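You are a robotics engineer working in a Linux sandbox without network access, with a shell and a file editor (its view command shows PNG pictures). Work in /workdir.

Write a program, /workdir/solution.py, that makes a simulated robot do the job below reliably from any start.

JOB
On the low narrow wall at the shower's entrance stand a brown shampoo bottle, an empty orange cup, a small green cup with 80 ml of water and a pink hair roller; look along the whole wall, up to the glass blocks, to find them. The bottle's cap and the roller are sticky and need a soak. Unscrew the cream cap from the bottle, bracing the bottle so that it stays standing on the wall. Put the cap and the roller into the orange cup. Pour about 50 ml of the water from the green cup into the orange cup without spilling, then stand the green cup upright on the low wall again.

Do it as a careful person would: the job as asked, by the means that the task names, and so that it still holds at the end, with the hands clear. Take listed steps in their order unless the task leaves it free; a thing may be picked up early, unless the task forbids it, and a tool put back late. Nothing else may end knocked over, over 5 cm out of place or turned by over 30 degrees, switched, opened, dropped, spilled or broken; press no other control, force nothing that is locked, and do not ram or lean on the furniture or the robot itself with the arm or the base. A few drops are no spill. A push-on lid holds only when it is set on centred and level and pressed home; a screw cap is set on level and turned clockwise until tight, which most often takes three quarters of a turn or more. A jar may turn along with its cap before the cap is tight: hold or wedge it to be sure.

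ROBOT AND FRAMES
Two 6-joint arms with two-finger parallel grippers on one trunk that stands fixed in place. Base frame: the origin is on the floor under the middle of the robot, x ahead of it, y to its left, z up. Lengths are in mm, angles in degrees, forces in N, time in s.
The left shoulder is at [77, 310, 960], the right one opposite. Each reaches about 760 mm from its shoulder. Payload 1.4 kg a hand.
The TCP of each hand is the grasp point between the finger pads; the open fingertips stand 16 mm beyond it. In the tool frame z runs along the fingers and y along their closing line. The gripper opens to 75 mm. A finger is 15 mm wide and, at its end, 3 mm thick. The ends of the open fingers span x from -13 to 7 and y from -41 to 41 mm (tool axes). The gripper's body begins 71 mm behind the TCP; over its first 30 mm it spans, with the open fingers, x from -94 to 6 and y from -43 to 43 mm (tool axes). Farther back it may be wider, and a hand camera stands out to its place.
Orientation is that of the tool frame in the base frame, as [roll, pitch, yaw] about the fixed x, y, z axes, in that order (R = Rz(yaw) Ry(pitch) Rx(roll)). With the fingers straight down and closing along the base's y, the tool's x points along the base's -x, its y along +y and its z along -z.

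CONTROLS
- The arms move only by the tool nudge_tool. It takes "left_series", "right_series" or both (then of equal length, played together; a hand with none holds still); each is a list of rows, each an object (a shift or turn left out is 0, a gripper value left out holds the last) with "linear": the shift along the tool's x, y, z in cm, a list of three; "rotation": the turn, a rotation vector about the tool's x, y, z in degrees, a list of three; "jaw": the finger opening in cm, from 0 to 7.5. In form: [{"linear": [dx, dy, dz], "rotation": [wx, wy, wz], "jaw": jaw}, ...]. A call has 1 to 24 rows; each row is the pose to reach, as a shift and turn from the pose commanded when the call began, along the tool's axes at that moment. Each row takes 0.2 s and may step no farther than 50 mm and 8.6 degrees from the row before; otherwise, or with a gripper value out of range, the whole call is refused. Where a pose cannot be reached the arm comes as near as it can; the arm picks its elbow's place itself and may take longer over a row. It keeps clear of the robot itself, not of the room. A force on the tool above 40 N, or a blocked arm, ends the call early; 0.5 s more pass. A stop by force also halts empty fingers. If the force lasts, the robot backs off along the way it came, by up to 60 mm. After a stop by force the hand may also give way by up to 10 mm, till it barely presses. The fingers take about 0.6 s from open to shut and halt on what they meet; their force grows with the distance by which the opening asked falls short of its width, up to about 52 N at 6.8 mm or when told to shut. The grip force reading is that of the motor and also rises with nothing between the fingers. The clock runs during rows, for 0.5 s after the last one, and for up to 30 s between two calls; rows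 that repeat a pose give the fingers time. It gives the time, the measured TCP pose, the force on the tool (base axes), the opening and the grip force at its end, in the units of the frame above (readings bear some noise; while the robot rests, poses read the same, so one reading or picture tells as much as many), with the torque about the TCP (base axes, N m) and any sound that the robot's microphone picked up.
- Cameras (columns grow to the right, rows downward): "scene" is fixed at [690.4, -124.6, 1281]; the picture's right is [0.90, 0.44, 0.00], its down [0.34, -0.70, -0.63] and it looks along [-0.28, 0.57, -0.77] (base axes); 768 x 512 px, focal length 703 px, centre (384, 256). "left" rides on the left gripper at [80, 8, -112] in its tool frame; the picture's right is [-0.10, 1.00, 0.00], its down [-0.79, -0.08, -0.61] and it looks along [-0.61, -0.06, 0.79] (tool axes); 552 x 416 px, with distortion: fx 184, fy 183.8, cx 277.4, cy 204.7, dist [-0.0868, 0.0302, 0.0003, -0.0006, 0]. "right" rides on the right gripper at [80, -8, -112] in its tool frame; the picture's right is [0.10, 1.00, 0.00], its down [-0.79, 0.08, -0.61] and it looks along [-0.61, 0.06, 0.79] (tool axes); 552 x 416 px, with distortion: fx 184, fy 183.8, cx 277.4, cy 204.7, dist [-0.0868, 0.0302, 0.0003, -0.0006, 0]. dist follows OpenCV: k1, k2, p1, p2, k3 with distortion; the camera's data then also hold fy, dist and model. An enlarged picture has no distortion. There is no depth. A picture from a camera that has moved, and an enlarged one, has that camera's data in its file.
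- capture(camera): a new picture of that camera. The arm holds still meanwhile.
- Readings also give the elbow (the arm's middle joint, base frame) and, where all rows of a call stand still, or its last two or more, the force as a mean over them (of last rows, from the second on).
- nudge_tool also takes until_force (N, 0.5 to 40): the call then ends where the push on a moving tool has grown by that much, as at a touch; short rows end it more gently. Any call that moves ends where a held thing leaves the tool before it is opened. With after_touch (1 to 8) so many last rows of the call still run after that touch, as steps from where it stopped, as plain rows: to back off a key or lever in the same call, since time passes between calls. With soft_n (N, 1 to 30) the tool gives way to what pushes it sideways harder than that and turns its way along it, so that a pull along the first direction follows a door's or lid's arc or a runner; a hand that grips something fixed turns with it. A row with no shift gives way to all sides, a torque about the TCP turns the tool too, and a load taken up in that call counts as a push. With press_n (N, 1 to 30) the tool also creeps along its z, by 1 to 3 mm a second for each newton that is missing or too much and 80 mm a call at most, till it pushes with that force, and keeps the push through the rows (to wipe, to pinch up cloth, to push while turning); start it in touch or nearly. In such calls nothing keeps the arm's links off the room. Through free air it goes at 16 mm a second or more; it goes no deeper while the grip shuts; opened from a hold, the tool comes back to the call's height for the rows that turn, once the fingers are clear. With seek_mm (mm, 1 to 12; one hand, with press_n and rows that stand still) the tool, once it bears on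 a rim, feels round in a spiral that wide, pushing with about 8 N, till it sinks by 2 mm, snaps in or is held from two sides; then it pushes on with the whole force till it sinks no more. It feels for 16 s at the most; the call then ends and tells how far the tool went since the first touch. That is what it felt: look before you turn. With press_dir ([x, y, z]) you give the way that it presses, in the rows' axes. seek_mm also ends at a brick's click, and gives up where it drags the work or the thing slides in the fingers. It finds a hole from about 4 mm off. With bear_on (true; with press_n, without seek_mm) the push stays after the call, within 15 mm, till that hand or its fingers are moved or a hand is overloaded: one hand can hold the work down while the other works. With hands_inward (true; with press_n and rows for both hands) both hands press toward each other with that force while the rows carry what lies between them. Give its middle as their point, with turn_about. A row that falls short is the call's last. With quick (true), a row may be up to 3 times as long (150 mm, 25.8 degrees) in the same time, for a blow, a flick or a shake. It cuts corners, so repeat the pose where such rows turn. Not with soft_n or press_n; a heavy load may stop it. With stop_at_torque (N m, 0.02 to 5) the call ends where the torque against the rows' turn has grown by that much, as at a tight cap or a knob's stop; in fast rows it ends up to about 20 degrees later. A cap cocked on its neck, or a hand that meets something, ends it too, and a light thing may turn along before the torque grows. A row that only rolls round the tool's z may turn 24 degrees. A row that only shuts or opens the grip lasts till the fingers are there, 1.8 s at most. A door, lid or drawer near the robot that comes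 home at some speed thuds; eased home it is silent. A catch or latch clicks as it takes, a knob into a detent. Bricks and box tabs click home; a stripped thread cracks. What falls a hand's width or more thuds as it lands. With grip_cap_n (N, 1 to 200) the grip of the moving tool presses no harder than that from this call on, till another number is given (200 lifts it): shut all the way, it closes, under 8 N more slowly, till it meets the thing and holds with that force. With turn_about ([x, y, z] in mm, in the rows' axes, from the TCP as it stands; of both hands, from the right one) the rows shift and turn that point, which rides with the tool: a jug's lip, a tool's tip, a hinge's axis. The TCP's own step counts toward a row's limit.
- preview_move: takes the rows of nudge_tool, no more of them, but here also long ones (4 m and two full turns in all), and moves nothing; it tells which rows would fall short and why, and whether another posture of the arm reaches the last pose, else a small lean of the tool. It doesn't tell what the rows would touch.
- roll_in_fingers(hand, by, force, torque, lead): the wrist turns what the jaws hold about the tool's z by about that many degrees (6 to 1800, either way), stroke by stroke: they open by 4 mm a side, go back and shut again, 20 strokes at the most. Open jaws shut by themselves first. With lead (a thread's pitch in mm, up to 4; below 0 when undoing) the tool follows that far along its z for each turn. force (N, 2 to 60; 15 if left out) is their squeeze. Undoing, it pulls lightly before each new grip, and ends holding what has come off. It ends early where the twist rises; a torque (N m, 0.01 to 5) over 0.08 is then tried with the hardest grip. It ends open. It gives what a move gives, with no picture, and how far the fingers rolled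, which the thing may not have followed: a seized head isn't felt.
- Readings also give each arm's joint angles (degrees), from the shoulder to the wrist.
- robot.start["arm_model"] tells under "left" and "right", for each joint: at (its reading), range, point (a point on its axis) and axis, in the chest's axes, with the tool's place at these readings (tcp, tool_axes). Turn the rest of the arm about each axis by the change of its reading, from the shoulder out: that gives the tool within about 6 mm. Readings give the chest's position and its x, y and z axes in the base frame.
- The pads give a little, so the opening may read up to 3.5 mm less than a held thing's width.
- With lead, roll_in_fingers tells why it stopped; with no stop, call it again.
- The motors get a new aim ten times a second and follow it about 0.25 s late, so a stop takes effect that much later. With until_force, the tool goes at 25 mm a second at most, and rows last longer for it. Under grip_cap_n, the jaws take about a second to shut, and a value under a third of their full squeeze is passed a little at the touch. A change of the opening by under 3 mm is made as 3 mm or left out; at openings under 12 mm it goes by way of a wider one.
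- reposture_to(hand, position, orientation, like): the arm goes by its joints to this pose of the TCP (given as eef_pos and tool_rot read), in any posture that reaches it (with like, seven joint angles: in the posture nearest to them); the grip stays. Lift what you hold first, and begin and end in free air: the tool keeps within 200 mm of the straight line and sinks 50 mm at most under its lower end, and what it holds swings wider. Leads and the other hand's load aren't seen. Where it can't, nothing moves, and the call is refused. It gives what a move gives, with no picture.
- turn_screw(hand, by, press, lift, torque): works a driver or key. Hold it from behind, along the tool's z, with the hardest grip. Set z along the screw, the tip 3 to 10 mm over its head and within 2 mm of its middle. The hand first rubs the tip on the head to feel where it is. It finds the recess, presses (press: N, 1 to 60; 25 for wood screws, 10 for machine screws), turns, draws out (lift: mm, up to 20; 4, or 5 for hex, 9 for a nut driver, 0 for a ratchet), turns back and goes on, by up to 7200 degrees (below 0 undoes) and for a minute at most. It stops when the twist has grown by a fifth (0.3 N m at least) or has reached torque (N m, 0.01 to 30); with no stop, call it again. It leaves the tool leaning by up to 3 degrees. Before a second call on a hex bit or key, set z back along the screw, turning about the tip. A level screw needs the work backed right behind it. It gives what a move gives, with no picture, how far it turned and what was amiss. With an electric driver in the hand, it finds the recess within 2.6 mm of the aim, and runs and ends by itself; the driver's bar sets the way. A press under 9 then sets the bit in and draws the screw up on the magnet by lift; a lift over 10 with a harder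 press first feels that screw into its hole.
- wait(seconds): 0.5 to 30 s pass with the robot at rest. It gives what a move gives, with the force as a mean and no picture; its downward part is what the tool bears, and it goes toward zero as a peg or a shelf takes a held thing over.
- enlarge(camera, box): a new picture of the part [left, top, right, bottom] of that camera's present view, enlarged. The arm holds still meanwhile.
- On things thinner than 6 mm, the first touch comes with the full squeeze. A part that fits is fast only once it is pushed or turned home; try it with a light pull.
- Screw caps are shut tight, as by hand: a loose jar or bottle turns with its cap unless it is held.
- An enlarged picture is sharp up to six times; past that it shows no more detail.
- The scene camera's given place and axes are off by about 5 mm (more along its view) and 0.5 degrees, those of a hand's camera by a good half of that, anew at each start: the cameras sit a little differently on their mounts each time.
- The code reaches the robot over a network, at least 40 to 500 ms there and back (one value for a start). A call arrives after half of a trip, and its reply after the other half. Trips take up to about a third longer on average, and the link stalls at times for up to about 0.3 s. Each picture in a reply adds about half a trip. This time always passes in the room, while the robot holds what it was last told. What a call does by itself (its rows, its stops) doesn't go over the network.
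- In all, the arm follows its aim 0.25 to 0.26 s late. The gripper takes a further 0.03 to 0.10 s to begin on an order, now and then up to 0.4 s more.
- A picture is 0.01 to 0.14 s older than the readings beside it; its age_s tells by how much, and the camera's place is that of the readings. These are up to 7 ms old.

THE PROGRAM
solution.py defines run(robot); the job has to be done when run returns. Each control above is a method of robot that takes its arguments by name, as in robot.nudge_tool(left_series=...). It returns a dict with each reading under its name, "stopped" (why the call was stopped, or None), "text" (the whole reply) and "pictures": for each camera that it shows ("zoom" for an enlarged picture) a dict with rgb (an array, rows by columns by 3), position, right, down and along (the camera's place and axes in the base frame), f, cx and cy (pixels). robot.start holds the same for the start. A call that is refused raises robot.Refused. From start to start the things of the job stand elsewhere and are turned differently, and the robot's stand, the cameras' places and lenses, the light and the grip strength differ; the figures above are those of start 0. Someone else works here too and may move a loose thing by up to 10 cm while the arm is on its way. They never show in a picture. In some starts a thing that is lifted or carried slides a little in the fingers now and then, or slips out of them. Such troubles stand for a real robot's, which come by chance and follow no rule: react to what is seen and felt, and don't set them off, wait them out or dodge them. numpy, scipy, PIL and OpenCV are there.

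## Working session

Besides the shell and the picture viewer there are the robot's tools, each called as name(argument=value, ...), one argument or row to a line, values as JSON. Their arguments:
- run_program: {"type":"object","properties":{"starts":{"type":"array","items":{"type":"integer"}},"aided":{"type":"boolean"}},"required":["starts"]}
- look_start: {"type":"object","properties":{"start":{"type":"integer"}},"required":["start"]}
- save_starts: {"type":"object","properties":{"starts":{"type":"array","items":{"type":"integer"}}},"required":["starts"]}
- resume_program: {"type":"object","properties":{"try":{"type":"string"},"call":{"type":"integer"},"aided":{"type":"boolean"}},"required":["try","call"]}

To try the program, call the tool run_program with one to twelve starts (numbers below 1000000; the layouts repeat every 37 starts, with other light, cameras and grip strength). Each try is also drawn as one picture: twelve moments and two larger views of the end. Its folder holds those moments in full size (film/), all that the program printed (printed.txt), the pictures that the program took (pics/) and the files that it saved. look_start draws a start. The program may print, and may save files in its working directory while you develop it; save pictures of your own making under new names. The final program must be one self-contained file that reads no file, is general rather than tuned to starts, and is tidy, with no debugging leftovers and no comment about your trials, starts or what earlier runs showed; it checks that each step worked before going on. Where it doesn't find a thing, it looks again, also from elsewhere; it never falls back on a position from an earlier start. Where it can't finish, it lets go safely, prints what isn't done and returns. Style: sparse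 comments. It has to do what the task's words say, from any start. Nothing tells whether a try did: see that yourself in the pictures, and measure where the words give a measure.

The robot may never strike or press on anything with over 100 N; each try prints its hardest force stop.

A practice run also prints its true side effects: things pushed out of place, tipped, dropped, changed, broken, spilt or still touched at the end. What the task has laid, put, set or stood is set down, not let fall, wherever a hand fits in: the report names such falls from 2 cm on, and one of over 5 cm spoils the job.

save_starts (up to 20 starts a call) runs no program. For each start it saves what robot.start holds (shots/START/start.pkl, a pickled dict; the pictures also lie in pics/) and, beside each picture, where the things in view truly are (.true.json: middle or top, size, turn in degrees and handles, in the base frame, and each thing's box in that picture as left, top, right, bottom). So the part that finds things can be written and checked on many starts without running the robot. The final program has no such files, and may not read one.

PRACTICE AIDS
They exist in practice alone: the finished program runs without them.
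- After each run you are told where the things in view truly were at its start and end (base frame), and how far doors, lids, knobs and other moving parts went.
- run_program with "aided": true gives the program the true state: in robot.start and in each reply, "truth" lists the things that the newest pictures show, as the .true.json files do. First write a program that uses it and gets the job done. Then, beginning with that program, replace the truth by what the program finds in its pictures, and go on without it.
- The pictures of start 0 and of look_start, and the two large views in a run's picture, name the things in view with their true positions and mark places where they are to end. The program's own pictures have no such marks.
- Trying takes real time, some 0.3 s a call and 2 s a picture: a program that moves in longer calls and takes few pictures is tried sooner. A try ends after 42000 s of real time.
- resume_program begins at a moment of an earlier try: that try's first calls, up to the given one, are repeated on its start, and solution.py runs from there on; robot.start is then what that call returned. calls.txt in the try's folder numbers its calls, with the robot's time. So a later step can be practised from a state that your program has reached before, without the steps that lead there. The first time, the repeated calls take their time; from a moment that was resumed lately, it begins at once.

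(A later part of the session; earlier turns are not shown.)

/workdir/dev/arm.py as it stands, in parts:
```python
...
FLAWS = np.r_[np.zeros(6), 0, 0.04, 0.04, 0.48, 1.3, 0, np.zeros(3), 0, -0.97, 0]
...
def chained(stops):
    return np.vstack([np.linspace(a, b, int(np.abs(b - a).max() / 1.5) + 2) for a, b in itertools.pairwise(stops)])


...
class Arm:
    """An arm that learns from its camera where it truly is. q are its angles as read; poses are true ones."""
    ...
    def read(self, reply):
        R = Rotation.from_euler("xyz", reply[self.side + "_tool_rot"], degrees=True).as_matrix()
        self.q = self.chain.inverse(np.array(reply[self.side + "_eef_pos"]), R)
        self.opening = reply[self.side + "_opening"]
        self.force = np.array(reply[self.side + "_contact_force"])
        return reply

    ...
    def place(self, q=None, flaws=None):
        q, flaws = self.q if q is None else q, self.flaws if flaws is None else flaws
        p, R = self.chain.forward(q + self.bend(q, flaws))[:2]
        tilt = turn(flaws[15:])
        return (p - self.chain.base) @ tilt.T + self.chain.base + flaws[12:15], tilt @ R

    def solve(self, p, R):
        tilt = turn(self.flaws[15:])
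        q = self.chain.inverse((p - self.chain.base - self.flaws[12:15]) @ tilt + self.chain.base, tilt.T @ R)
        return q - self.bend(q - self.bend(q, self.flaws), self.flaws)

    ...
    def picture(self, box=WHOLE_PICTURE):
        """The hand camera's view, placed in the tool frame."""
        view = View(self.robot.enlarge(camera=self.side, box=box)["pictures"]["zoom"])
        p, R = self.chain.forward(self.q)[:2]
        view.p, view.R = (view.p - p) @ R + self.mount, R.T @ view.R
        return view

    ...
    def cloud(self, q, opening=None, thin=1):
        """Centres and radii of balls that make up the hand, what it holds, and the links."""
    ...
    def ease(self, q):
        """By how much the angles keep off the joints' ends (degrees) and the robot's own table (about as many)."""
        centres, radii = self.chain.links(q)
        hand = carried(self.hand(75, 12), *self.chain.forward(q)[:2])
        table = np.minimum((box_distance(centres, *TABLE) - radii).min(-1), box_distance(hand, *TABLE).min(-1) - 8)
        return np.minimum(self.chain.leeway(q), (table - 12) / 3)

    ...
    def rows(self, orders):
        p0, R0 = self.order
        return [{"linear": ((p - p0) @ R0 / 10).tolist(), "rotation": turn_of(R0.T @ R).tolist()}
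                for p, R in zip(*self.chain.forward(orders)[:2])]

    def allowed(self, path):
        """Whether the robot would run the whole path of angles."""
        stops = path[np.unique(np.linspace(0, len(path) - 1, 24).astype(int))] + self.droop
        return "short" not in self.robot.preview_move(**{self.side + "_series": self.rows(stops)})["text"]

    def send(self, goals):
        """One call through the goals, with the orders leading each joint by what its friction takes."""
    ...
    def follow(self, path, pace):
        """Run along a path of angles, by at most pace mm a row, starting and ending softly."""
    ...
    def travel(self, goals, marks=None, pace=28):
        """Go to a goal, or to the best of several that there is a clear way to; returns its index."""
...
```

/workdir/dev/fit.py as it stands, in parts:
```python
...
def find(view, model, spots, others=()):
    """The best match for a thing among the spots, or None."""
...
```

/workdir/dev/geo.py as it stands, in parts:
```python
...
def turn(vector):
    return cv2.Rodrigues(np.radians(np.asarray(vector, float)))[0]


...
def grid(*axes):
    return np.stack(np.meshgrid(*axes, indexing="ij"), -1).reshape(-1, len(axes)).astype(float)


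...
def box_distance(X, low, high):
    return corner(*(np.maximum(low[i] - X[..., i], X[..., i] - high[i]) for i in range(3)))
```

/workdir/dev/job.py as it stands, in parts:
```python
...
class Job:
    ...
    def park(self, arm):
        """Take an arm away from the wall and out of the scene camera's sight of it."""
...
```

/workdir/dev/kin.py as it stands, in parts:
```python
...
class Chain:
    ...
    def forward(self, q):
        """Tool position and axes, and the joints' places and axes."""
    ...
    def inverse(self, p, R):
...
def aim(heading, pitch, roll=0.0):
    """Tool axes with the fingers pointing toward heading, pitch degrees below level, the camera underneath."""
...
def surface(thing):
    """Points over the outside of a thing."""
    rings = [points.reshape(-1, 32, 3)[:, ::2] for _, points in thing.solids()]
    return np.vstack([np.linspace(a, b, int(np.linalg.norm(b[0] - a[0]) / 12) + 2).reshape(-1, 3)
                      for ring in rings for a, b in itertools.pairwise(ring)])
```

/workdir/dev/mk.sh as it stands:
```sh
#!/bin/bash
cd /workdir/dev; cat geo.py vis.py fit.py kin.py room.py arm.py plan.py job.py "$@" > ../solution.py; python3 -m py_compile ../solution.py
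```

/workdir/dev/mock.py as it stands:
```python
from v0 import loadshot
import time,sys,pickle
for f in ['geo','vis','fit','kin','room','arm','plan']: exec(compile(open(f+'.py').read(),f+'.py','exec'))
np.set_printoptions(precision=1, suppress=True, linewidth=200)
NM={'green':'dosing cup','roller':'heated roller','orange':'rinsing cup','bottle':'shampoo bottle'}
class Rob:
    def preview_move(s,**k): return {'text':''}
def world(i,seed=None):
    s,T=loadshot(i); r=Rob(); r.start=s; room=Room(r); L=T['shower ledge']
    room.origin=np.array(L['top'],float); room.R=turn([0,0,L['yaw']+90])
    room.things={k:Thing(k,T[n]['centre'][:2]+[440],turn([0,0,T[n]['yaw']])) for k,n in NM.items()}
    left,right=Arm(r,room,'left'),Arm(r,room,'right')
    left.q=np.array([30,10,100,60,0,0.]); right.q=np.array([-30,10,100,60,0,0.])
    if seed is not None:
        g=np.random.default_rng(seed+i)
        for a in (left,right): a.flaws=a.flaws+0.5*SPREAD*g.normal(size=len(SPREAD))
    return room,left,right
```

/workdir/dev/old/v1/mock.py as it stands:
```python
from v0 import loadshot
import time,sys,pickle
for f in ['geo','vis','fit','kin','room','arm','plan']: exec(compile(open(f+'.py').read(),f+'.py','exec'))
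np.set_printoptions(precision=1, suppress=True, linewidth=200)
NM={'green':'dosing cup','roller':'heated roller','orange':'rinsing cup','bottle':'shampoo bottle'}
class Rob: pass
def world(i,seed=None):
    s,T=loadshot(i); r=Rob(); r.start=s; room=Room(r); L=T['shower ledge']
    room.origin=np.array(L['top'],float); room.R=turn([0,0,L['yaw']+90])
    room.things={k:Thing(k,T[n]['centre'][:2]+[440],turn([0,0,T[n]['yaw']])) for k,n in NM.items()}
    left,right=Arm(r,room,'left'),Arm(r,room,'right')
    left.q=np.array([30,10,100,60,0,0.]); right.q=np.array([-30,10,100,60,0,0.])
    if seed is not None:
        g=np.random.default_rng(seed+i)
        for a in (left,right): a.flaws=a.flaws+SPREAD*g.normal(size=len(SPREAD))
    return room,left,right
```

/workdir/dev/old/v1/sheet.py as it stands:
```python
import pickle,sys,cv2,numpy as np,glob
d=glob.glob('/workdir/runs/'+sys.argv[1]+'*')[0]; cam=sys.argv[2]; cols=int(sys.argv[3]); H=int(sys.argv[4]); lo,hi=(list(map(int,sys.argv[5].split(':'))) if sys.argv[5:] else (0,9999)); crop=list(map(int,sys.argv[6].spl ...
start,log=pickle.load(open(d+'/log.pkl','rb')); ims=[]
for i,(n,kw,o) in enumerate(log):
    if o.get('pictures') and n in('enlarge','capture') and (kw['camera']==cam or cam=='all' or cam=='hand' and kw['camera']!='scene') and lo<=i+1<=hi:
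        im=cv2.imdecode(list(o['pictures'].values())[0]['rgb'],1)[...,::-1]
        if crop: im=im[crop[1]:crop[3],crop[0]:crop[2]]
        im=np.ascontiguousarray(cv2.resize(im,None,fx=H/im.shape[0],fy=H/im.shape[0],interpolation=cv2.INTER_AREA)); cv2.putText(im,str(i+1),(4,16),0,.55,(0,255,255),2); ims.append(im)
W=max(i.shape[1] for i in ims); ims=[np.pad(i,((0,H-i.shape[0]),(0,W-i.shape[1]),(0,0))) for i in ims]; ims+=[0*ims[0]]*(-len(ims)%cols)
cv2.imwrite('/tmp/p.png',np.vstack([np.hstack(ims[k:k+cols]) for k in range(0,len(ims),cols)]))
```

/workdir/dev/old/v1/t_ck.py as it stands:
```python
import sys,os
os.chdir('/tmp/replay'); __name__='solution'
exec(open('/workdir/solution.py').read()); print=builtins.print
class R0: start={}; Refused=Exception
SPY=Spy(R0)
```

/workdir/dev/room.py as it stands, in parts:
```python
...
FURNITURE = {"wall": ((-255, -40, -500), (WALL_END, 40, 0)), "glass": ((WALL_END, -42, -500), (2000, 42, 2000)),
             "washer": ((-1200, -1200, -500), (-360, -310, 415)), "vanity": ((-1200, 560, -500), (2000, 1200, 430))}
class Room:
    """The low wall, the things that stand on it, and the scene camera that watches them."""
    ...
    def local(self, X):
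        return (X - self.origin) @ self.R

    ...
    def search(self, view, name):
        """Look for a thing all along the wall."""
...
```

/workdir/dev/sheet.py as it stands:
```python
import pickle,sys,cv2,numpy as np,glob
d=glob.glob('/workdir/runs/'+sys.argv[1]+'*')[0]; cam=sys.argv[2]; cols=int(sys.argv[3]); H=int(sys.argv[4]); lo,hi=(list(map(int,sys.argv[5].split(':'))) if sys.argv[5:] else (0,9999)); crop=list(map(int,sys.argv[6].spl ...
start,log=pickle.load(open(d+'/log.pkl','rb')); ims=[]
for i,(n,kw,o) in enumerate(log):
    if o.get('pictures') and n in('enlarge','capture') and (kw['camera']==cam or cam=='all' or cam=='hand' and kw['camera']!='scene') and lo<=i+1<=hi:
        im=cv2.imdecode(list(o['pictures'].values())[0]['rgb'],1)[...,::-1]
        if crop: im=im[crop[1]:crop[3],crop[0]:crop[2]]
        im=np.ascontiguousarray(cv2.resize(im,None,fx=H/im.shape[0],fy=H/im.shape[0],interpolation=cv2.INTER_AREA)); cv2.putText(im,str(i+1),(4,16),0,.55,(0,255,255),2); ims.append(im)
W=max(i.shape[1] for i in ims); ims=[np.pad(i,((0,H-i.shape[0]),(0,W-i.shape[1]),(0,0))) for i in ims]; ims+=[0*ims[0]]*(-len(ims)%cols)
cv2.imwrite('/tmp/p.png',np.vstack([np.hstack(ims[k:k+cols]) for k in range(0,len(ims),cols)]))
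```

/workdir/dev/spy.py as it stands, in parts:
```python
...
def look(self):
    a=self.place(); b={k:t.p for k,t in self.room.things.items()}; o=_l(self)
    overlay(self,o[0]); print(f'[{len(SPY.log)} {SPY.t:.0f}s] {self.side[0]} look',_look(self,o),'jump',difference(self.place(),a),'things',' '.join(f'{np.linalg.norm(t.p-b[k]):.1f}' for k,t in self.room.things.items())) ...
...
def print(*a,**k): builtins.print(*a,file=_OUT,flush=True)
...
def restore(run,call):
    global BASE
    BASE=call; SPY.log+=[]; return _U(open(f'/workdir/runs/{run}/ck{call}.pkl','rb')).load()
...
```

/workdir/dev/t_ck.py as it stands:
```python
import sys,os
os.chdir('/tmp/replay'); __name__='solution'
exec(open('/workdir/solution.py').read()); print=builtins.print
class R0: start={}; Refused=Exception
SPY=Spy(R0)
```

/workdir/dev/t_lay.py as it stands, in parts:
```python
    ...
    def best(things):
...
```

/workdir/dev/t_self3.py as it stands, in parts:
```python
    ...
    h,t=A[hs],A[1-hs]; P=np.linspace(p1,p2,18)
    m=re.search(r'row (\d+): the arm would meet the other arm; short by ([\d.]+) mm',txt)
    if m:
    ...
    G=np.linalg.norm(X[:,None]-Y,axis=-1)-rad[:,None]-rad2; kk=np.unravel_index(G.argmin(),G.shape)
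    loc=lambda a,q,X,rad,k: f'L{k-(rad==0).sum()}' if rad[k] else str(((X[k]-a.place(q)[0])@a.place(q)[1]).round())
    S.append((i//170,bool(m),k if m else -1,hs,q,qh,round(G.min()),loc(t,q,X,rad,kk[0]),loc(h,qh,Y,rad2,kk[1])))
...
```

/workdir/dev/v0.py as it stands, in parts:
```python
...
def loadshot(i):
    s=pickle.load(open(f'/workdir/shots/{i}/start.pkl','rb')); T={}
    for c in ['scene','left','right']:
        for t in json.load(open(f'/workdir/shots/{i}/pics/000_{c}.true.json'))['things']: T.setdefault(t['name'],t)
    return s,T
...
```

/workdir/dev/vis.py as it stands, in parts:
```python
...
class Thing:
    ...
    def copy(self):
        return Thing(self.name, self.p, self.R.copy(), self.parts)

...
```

View /tmp/p.png

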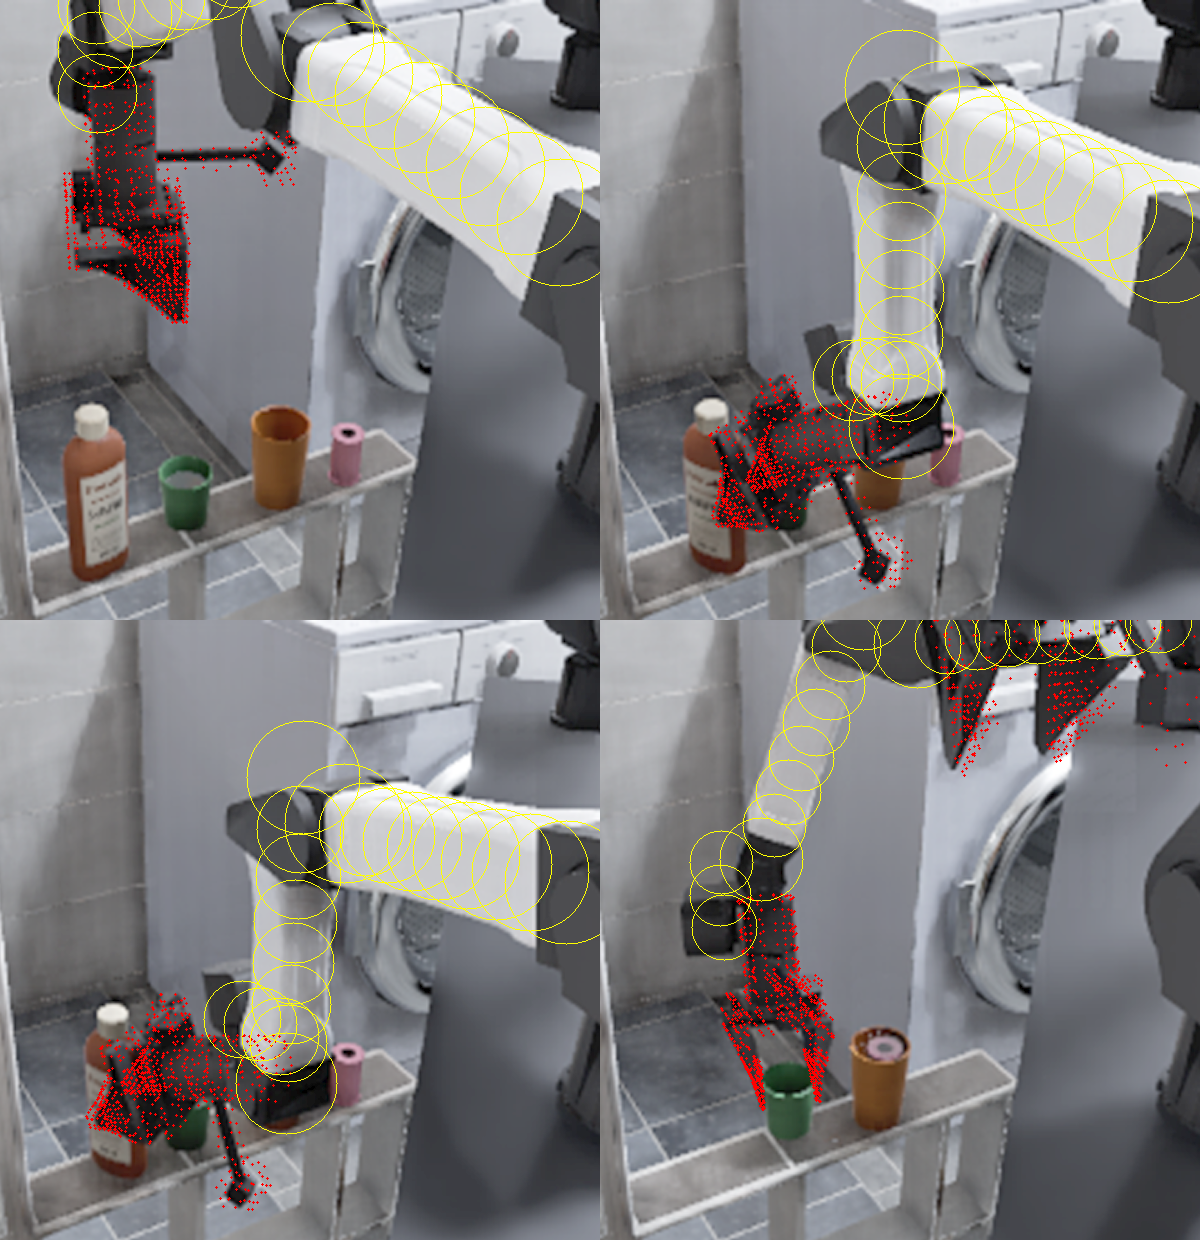

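```bash
cd /workdir/dev; cat > e14.py <<'EOF'
@spied
def run(robot):
    job=restore('031_start29',30); a=job.left; r=job.right; room=job.room
    job.park(a)
    h,p=grid(np.arange(50,100,10),(30,38,46)).T
    G=r.solve(np.tile([300,-60,1010.],(len(h),1)),aim(h,p)); r.travel(G,r.ease(G)-np.abs(h-85)/3); r.look()
    out=[]
    for q in ([-30,60,150,10,-30,0],[-30,50,115,15,-30,-50],[-30,12,100,60,-30,0],[-30,35,75,60,-30,0],[-30,30,125,25,-45,0],[-30,60,70,40,-45,0]):
        q=np.array(q,float); q[0]=-22
        try: a.travel(q)
        except Trouble as e: builtins.print('no',q,e); continue
        hit=False
        for k in range(10):
            goals=np.tile(q,(8,1)); goals[:,0]=q[0]+np.arange(1,9)*0.3; q=goals[-1]
            try: a.send(goals)
            except Trouble as e: builtins.print(e); hit=True
            if hit or q[0]-a.q[0]>0.6: break
        X,rad=a.cloud(a.q); d=box_distance(room.local(X),*FURNITURE['glass'])-rad
        builtins.print(a.q,'hand',d[rad==0].min().round(),'links',d[rad>0].round().astype(int),a.force)
        r.picture(); out.append(a.q)
        q=a.q.copy(); q[0]=-24; a.droop=np.zeros(6); a.follow(chained([a.q,q]),10)
EOF
./mk.sh spy.py e14.py
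```

```text
(no output)
```

resume_program(
  try="031_start29",
  call=30,
  aided=true,
)

```text
start 29: the program ran to its end; ended at 171 s after 63 calls; force stops 0; side effects: none; picture: runs/032_start29/film.png
truly, at the start (base frame, mm): shampoo bottle middle [363.0, 206.0, 521.0], turned -105.0 degrees; shampoo bottle cap middle [363.0, 206.0, 615.0], turned -105.0 degrees; rinsing cup middle [346.0, -34.0, 488.0], turned 70.0 degrees; heated roller middle [360.0, -114.0, 470.0], turned -21.0 degrees; dosing cup middle [333.0, 63.0, 470.0], turned 92.0 degrees; shower ledge top [350.0, 80.0, 440.0], turned 0.0 degrees
truly, at the end (base frame, mm): shampoo bottle middle [363.0, 206.0, 521.0], turned -105.0 degrees; shampoo bottle cap middle [363.0, 206.0, 615.0], turned -105.0 degrees; rinsing cup middle [346.0, -34.0, 488.0], turned 70.0 degrees; heated roller middle [360.0, -114.0, 470.0], turned -21.0 degrees; dosing cup middle [333.0, 63.0, 470.0], turned 92.0 degrees; shower ledge top [350.0, 80.0, 440.0], turned 0.0 degrees
no [-22.  60. 150.  10. -30.   0.] there is no clear way for the left arm
[-11.   50.  115.3  14.8 -30.2 -50.4] hand 55.0 links [165 147 129 112  95  80  66  55  38  40  50  51  53  55  57  59  50  76  79  76] [-0.5 -3.6 -1.2]
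[ -6.   12.  100.   60.  -29.9   0.4] hand 25.0 links [192 187 182 178 173 168 163 158 143 135 109  79  51  29  22  26  20  38  43  43] [-0.7 -3.4 -0.7]
[ -9.4  35.1  75.1  59.6 -29.8  -0.2] hand 74.0 links [174 160 146 133 119 106  94  82  60  56  43  36  42  47  54  69  83 125 135 138] [ 9.4 -5.5  0.5]
[ -9.3  30.  125.2  24.5 -45.   -0.1] hand 38.0 links [178 166 154 142 130 119 107  96  76  43  42  37  35  37  40  42  35  52  54  51] [ 1.  -5.7 -0.5]
[-10.1  60.1  69.9  40.2 -45.   -0.3] hand 98.0 links [160 139 119  99  81  65  51  43  31  36  50  55  62  75  94 116 131 176 186 189] [ 3.5 -6.3 -0.4]
```

```bash
cd /workdir/dev; python3 sheet.py 032 hand 3 400; python3 -c "
import cv2,numpy as np
a=cv2.imread('/tmp/p.png'); cv2.imwrite('/tmp/p.png',(255*(a/255)**.6).astype(np.uint8))"
```

```text
(no output)
```

View /tmp/p.png

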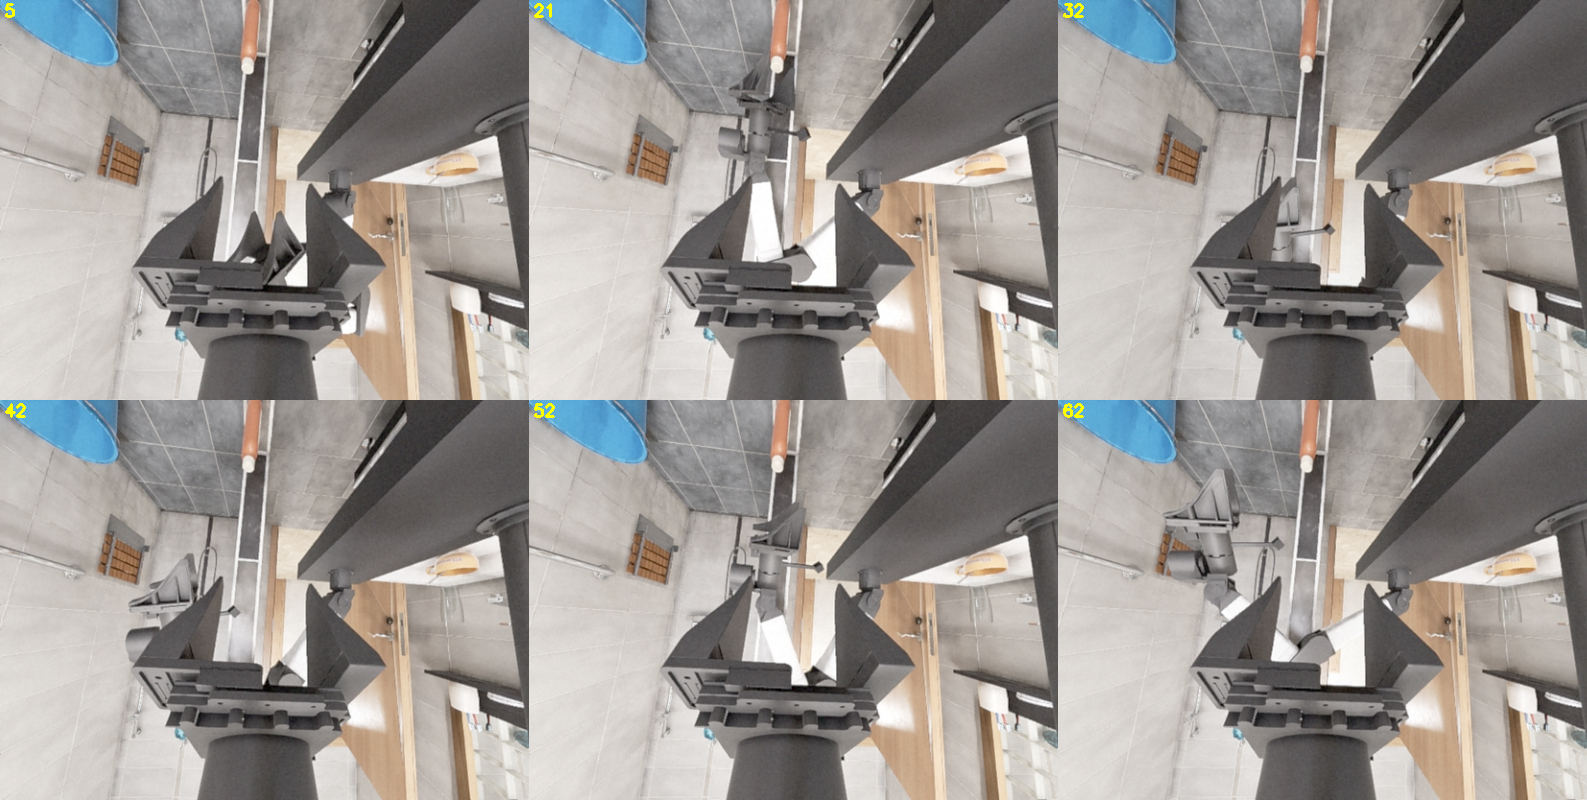

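```bash
cd /workdir/dev; cat > t6.py <<'EOF'
from mock import *
print(sorted(round(room.local(surface(room.things['bottle']))[:,0].max()) for room in (world(i)[0] for i in range(37))))
print(loadshot(29)[1]['shower ledge'], list(loadshot(29)[1]))
m=loadshot(29)[0]['arm_model']['left']; print(np.array(m['point']),np.array(m['axis']))
EOF
python3 t6.py; cat > t1.py <<'EOF'
exec(open('t_ck.py').read())
import glob
for run in '031_start3','031_start7','031_start16','031_start18','031_start1':
  log=pickle.load(open(f'/workdir/runs/{run}/log.pkl','rb'))[1]
  cks=sorted(int(f.split('/ck')[-1][:-4]) for f in glob.glob(f'/workdir/runs/{run}/ck*'))
  job=restore(run,cks[-1]); room=job.room; best={}
  for i,(n,kw,o) in enumerate(log):
    if n=='nudge_tool' and not o['stopped']:
        for a in job.arms:
            a.read(o); a.held=None; X,r=a.cloud(a.q); d=box_distance(room.local(X),*FURNITURE['glass'])-r; L=d[r>0]
            for k,v in dict(hand=d[r==0].min(),upper=L[:8].min(),E=L[8],knee=L[9],fore=L[10:13].min(),fore2=L[13:16].min(),K=L[16],motor=L[17:].min()).items():
                if v<best.get(a.side[0]+k,(45,))[0]: best[a.side[0]+k]=(round(v),i+1)
  print(run,best)
EOF
python3 t1.py
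```

```text
[110, 118, 138, 142, 144, 154, 159, 159, 175, 177, 180, 184, 184, 184, 184, 188, 192, 196, 199, 202, 204, 209, 209, 210, 211, 211, 212, 218, 220, 224, 226, 228, 231, 232, 239, 240, 244]
{'name': 'shower ledge', 'top': [350.0, 80.0, 440.0], 'size': [72.0, 440.0], 'yaw': 0.0} ['shampoo bottle', 'shampoo bottle cap', 'rinsing cup', 'heated roller', 'dosing cup', 'shower ledge']
[[ 60.  300.  -40.9]
 [ 79.8 297.1   0. ]
 [ 79.8 297.1   0. ]
 [164.8 284.7 249.6]
 [384.8 252.5 130.5]
 [424.2 246.8  56.7]
 [385.3 252.3  21.2]] [[ 0.   0.  -1. ]
 [ 0.1  1.   0. ]
 [ 0.   0.   0. ]
 [ 0.1  1.   0. ]
 [ 0.1  1.   0. ]
 [ 1.  -0.1  0. ]
 [-0.   0.   1. ]]
031_start3 {'lhand': (16, 6), 'lK': (44, 6)}
031_start7 {'lhand': (28, 145), 'lknee': (41, 296), 'lK': (37, 339), 'lE': (42, 335), 'lmotor': (45, 347)}
031_start16 {'rhand': (15, 287)}
031_start18 {'rhand': (17, 163), 'rmotor': (16, 165)}
031_start1 {'lhand': (34, 160), 'lE': (43, 161), 'lknee': (33, 161), 'lfore': (38, 124), 'lfore2': (36, 160), 'lK': (25, 124), 'lmotor': (33, 127)}
```

```bash
cd /workdir/dev; cat > t1.py <<'EOF'
exec(open('t_ck.py').read())
import glob,re
for run in '031_start1','031_start7','031_start3','031_start18':
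  start,log=pickle.load(open(f'/workdir/runs/{run}/log.pkl','rb'))
  class Rb: pass
  r=Rb(); r.start=start; room=Room(r); A=[Arm(r,room,s) for s in('left','right')]; seen=set(); shown=0
  for i,(n,kw,o) in enumerate(log):
    if n=='nudge_tool':
        for a in A: a.read(o)
    if 'short' in o['text']:
        line=[l for l in o['text'].split('\n') if 'short' in l][0]
        a=A[0] if 'left' in line[:6] else A[1]; b=A[1] if a is A[0] else A[0]
        m=re.search(r'\(row (\d+): ([^;]*)',line)
        q=a.q
        if n=='preview_move':
            row=kw[a.side+'_series'][int(m[1])-1]; p,R=a.chain.forward(a.q)[:2]; q=a.chain.inverse(p+R@row['linear']*10,R@turn(row['rotation']))
        key=(n,m[2],tuple((b.q/20).round()))
        if key in seen: continue
        seen.add(key)
        a.flaws=b.flaws=0*FLAWS
        X,rad=a.cloud(q); Y,r2=b.cloud(b.q); G=np.linalg.norm(X[:,None]-Y,axis=-1)-rad[:,None]-r2; kk=np.unravel_index(G.argmin(),G.shape)
        loc=lambda a,q,X,rad,k: f'L{k-(rad==0).sum()}' if rad[k] else str(((X[k]-a.place(q)[0])@a.place(q)[1]).round())
        print(run[4:],i+1,n[:4],a.side,m[0],line[line.find('short by'):][:32],'q',q.round(),'other',b.q.round(),'gap',round(G.min()),loc(a,q,X,rad,kk[0]),loc(b,b.q,Y,r2,kk[1]),'ease',a.ease(q).round(1))
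EOF
python3 t1.py
```

```text
start1 208 prev left (row 24: the arm would meet the other arm short by 14.0 mm and 9.0 degrees q [-42.  63.  81.  41. -18.  96.] other [54.  7. 85. 81.  0.  4.] gap 43 L9 [-94.  52. -70.] ease 21.8
start7 39 prev left (row 20: joint 6 at its end (1 is at the shoulder) short by 7.0 mm and 157.0 degree q [-40.  21. 118.  40.   1.  77.] other [ 49. -14. 111.  56.  -0.  -2.] gap 90 L16 [-94.  60. -52.] ease 23.4
start7 205 nudg right (row 2: the arm would meet the robot's body short by 6.0 mm and 1.0 degrees) q [ 61.  99.  73. -59.   5.  -3.] other [-24. -20. 117.  53.  -6. -49.] gap 115 L9 [  7. -28.  16.] ease 7.2
start7 209 prev right (row 1: the arm would meet the robot's body short by 4.0 mm and 1.0 degrees; q [ 61.  99.  73. -59.   6.  -2.] other [-24. -20. 117.  53.  -6. -49.] gap 116 L9 [  6. -28.  16.] ease 6.6
start7 419 prev left (row 17: the arm would meet the other arm short by 13.0 mm and 2.0 degrees q [-46.  68.  81.  30.  -0.  37.] other [ 51.  -9. 107.  55.  -2.  -0.] gap 30 L9 [-94.  52. -52.] ease 26.8
start3 148 nudg right (row 8: the arm would meet the robot's body short by 6.0 mm and 1.0 degrees) q [ 62.  98.  68. -57.   9.  -5.] other [-27. -20. 118.  53.   2.  55.] gap 134 L9 [-94. -47. -52.] ease 7.4
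start3 152 prev right (row 1: the arm would meet the robot's body short by 34.0 mm and 5.0 degrees q [ 62. 100.  71. -49.   9.  -5.] other [-27. -20. 118.  53.   2.  55.] gap 141 L9 [-94. -47. -52.] ease 5.0
start3 154 prev right (row 24: joint 4 at its end (1 is at the shoulder) short by 21.0 mm and 2.0 degrees q [41. 25. 67. 91. -4.  4.] other [-27. -20. 118.  53.   2.  55.] gap 129 [-94.  52. -70.] [-94.  25. -52.] ease -2.6
start3 267 prev right (row 24: joint 4 at its end (1 is at the shoulder) short by 4.0 mm and 0.0 degrees; q [54. 24. 66. 88. -1.  2.] other [ 12.  33. 138.   3. -27. -97.] gap 222 [-94.  52. -52.] [ 100.   19. -134.] ease -0.2
start18 25 prev right (row 10: the arm would meet the robot's body short by 1.0 mm and 7.0 degrees; q [ 17.  22. 140.  19.   1.  22.] other [-35.   8. 103.  66.  -1.  -2.] gap 221 L17 [-94. -59. -52.] ease 1.7
start18 26 prev right (row 22: joint 6 at its end (1 is at the shoulder) short by 6.0 mm and 152.0 degree q [ 33.  25. 127.  30.   1. -73.] other [-35.   8. 103.  66.  -1.  -2.] gap 121 L17 [-94. -59. -52.] ease 19.2
start18 318 prev left (row 1: joint 4 at its end (1 is at the shoulder) short by 6.0 mm and 1.0 degrees; q [-51.  96.  83. -88.  35. -16.] other [32. 75. 52. 50.  4. -6.] gap 1 [-88.  37. -50.] [ -9.  28. -27.] ease 0.4
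start18 635 prev left (row 1: joint 4 at its end (1 is at the shoulder) short by 19.0 mm and 0.0 degrees q [-54. -12.  98.  90.  -0.  -6.] other [ 25. -21. 118.  55.   7.  53.] gap 160 [-94. -52. -52.] [ 100.   19. -101.] ease -1.8
```

```bash
cd /workdir/dev; ls -la; wc -l geo.py vis.py fit.py kin.py room.py arm.py plan.py job.py; cat mk.sh
```

```text
total 552
drwxr-xr-x 3 agent agent   4096 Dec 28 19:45 .
drwxr-xr-x 8 agent agent   4096 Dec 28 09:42 ..
-rw-r--r-- 1 agent agent  18537 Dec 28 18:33 arm.py
-rw-r--r-- 1 agent agent   2989 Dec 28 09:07 base.py
-rw-r--r-- 1 agent agent   1662 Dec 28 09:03 e1.py
-rw-r--r-- 1 agent agent   2237 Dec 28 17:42 e10.py
-rw-r--r-- 1 agent agent    942 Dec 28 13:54 e11.py
-rw-r--r-- 1 agent agent   1129 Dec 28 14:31 e12.py
-rw-r--r-- 1 agent agent   1741 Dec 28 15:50 e13.py
-rw-r--r-- 1 agent agent   1128 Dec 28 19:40 e14.py
-rw-r--r-- 1 agent agent   1139 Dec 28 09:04 e2.py
-rw-r--r-- 1 agent agent   1798 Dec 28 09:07 e3.py
-rw-r--r-- 1 agent agent   4055 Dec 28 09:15 e4.py
-rw-r--r-- 1 agent agent   2534 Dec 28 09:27 e5.py
-rw-r--r-- 1 agent agent   1356 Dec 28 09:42 e6.py
-rw-r--r-- 1 agent agent   1836 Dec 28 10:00 e7.py
-rw-r--r-- 1 agent agent    763 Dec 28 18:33 e8.py
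-rw-r--r-- 1 agent agent   1700 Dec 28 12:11 e9.py
-rw-r--r-- 1 agent agent    386 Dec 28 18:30 ed.py
-rw-r--r-- 1 agent agent    108 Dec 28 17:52 exp.txt
-rw-r--r-- 1 agent agent   7093 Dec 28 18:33 fit.py
-rw-r--r-- 1 agent agent  94803 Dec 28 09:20 flex.pkl
-rw-r--r-- 1 agent agent   1569 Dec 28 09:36 geo.py
-rw-r--r-- 1 agent agent  20972 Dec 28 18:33 job.py
-rw-r--r-- 1 agent agent   7246 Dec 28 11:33 kin.py
-rwxr-xr-x 1 agent agent    151 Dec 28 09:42 mk.sh
-rw-r--r-- 1 agent agent    960 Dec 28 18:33 mock.py
drwxr-xr-x 3 agent agent   4096 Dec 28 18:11 old
-rw-r--r-- 1 agent agent    491 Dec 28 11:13 pic.py
-rw-r--r-- 1 agent agent  19699 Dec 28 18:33 plan.py
-rw-r--r-- 1 agent agent    742 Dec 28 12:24 replay.py
-rw-r--r-- 1 agent agent   4992 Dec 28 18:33 room.py
-rw-r--r-- 1 agent agent 101165 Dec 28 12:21 self3.pkl
-rw-r--r-- 1 agent agent   2606 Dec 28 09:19 shapefit.py
-rw-r--r-- 1 agent agent   1085 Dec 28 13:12 sheet.py
-rw-r--r-- 1 agent agent   4137 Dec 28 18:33 spy.py
-rw-r--r-- 1 agent agent   1393 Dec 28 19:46 t1.py
-rw-r--r-- 1 agent agent    273 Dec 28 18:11 t2.py
-rw-r--r-- 1 agent agent    837 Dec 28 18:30 t3.py
-rw-r--r-- 1 agent agent    654 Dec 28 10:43 t33.py
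-rw-r--r-- 1 agent agent   1015 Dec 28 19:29 t4.py
-rw-r--r-- 1 agent agent   1090 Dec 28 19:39 t5.py
-rw-r--r-- 1 agent agent    290 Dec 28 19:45 t6.py
-rw-r--r-- 1 agent agent   1680 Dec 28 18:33 t_all.py
-rw-r--r-- 1 agent agent   1109 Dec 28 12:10 t_arms.py
-rw-r--r-- 1 agent agent    324 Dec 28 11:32 t_ax.py
-rw-r--r-- 1 agent agent    359 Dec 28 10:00 t_br.py
-rw-r--r-- 1 agent agent    173 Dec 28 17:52 t_ck.py
-rw-r--r-- 1 agent agent   2179 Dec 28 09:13 t_dbg.py
-rw-r--r-- 1 agent agent    970 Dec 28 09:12 t_find.py
-rw-r--r-- 1 agent agent   2471 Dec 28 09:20 t_flex.py
-rw-r--r-- 1 agent agent   2201 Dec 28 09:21 t_flex2.py
-rw-r--r-- 1 agent agent   1306 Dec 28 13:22 t_fric.py
-rw-r--r-- 1 agent agent   1856 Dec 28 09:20 t_hand.py
-rw-r--r-- 1 agent agent    780 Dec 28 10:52 t_k.py
-rw-r--r-- 1 agent agent    972 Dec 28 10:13 t_lay.py
-rw-r--r-- 1 agent agent   1023 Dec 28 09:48 t_mock1.py
-rw-r--r-- 1 agent agent    449 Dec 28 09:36 t_reach.py
-rw-r--r-- 1 agent agent    841 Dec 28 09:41 t_reach2.py
-rw-r--r-- 1 agent agent    526 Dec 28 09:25 t_rect.py
-rw-r--r-- 1 agent agent   1378 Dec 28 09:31 t_self.py
-rw-r--r-- 1 agent agent   1064 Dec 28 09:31 t_self2.py
-rw-r--r-- 1 agent agent   1221 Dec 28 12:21 t_self3.py
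-rw-r--r-- 1 agent agent   1500 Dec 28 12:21 t_self4.py
-rw-r--r-- 1 agent agent    984 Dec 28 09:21 t_tip.py
-rw-r--r-- 1 agent agent   1951 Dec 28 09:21 t_tip2.py
-rw-r--r-- 1 agent agent   1564 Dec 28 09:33 t_wall.py
-rw-r--r-- 1 agent agent   1816 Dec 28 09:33 t_wall2.py
-rw-r--r-- 1 agent agent   1053 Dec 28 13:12 t_water.py
-rw-r--r-- 1 agent agent    661 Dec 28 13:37 t_water2.py
-rw-r--r-- 1 agent agent   2735 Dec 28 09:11 v0.py
-rw-r--r-- 1 agent agent  10846 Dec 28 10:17 vis.py
   70 geo.py
  218 vis.py
  151 fit.py
  134 kin.py
  108 room.py
  375 arm.py
  369 plan.py
  449 job.py
 1874 total
#!/bin/bash
cd /workdir/dev; cat geo.py vis.py fit.py kin.py room.py arm.py plan.py job.py "$@" > ../solution.py; python3 -m py_compile ../solution.py
```

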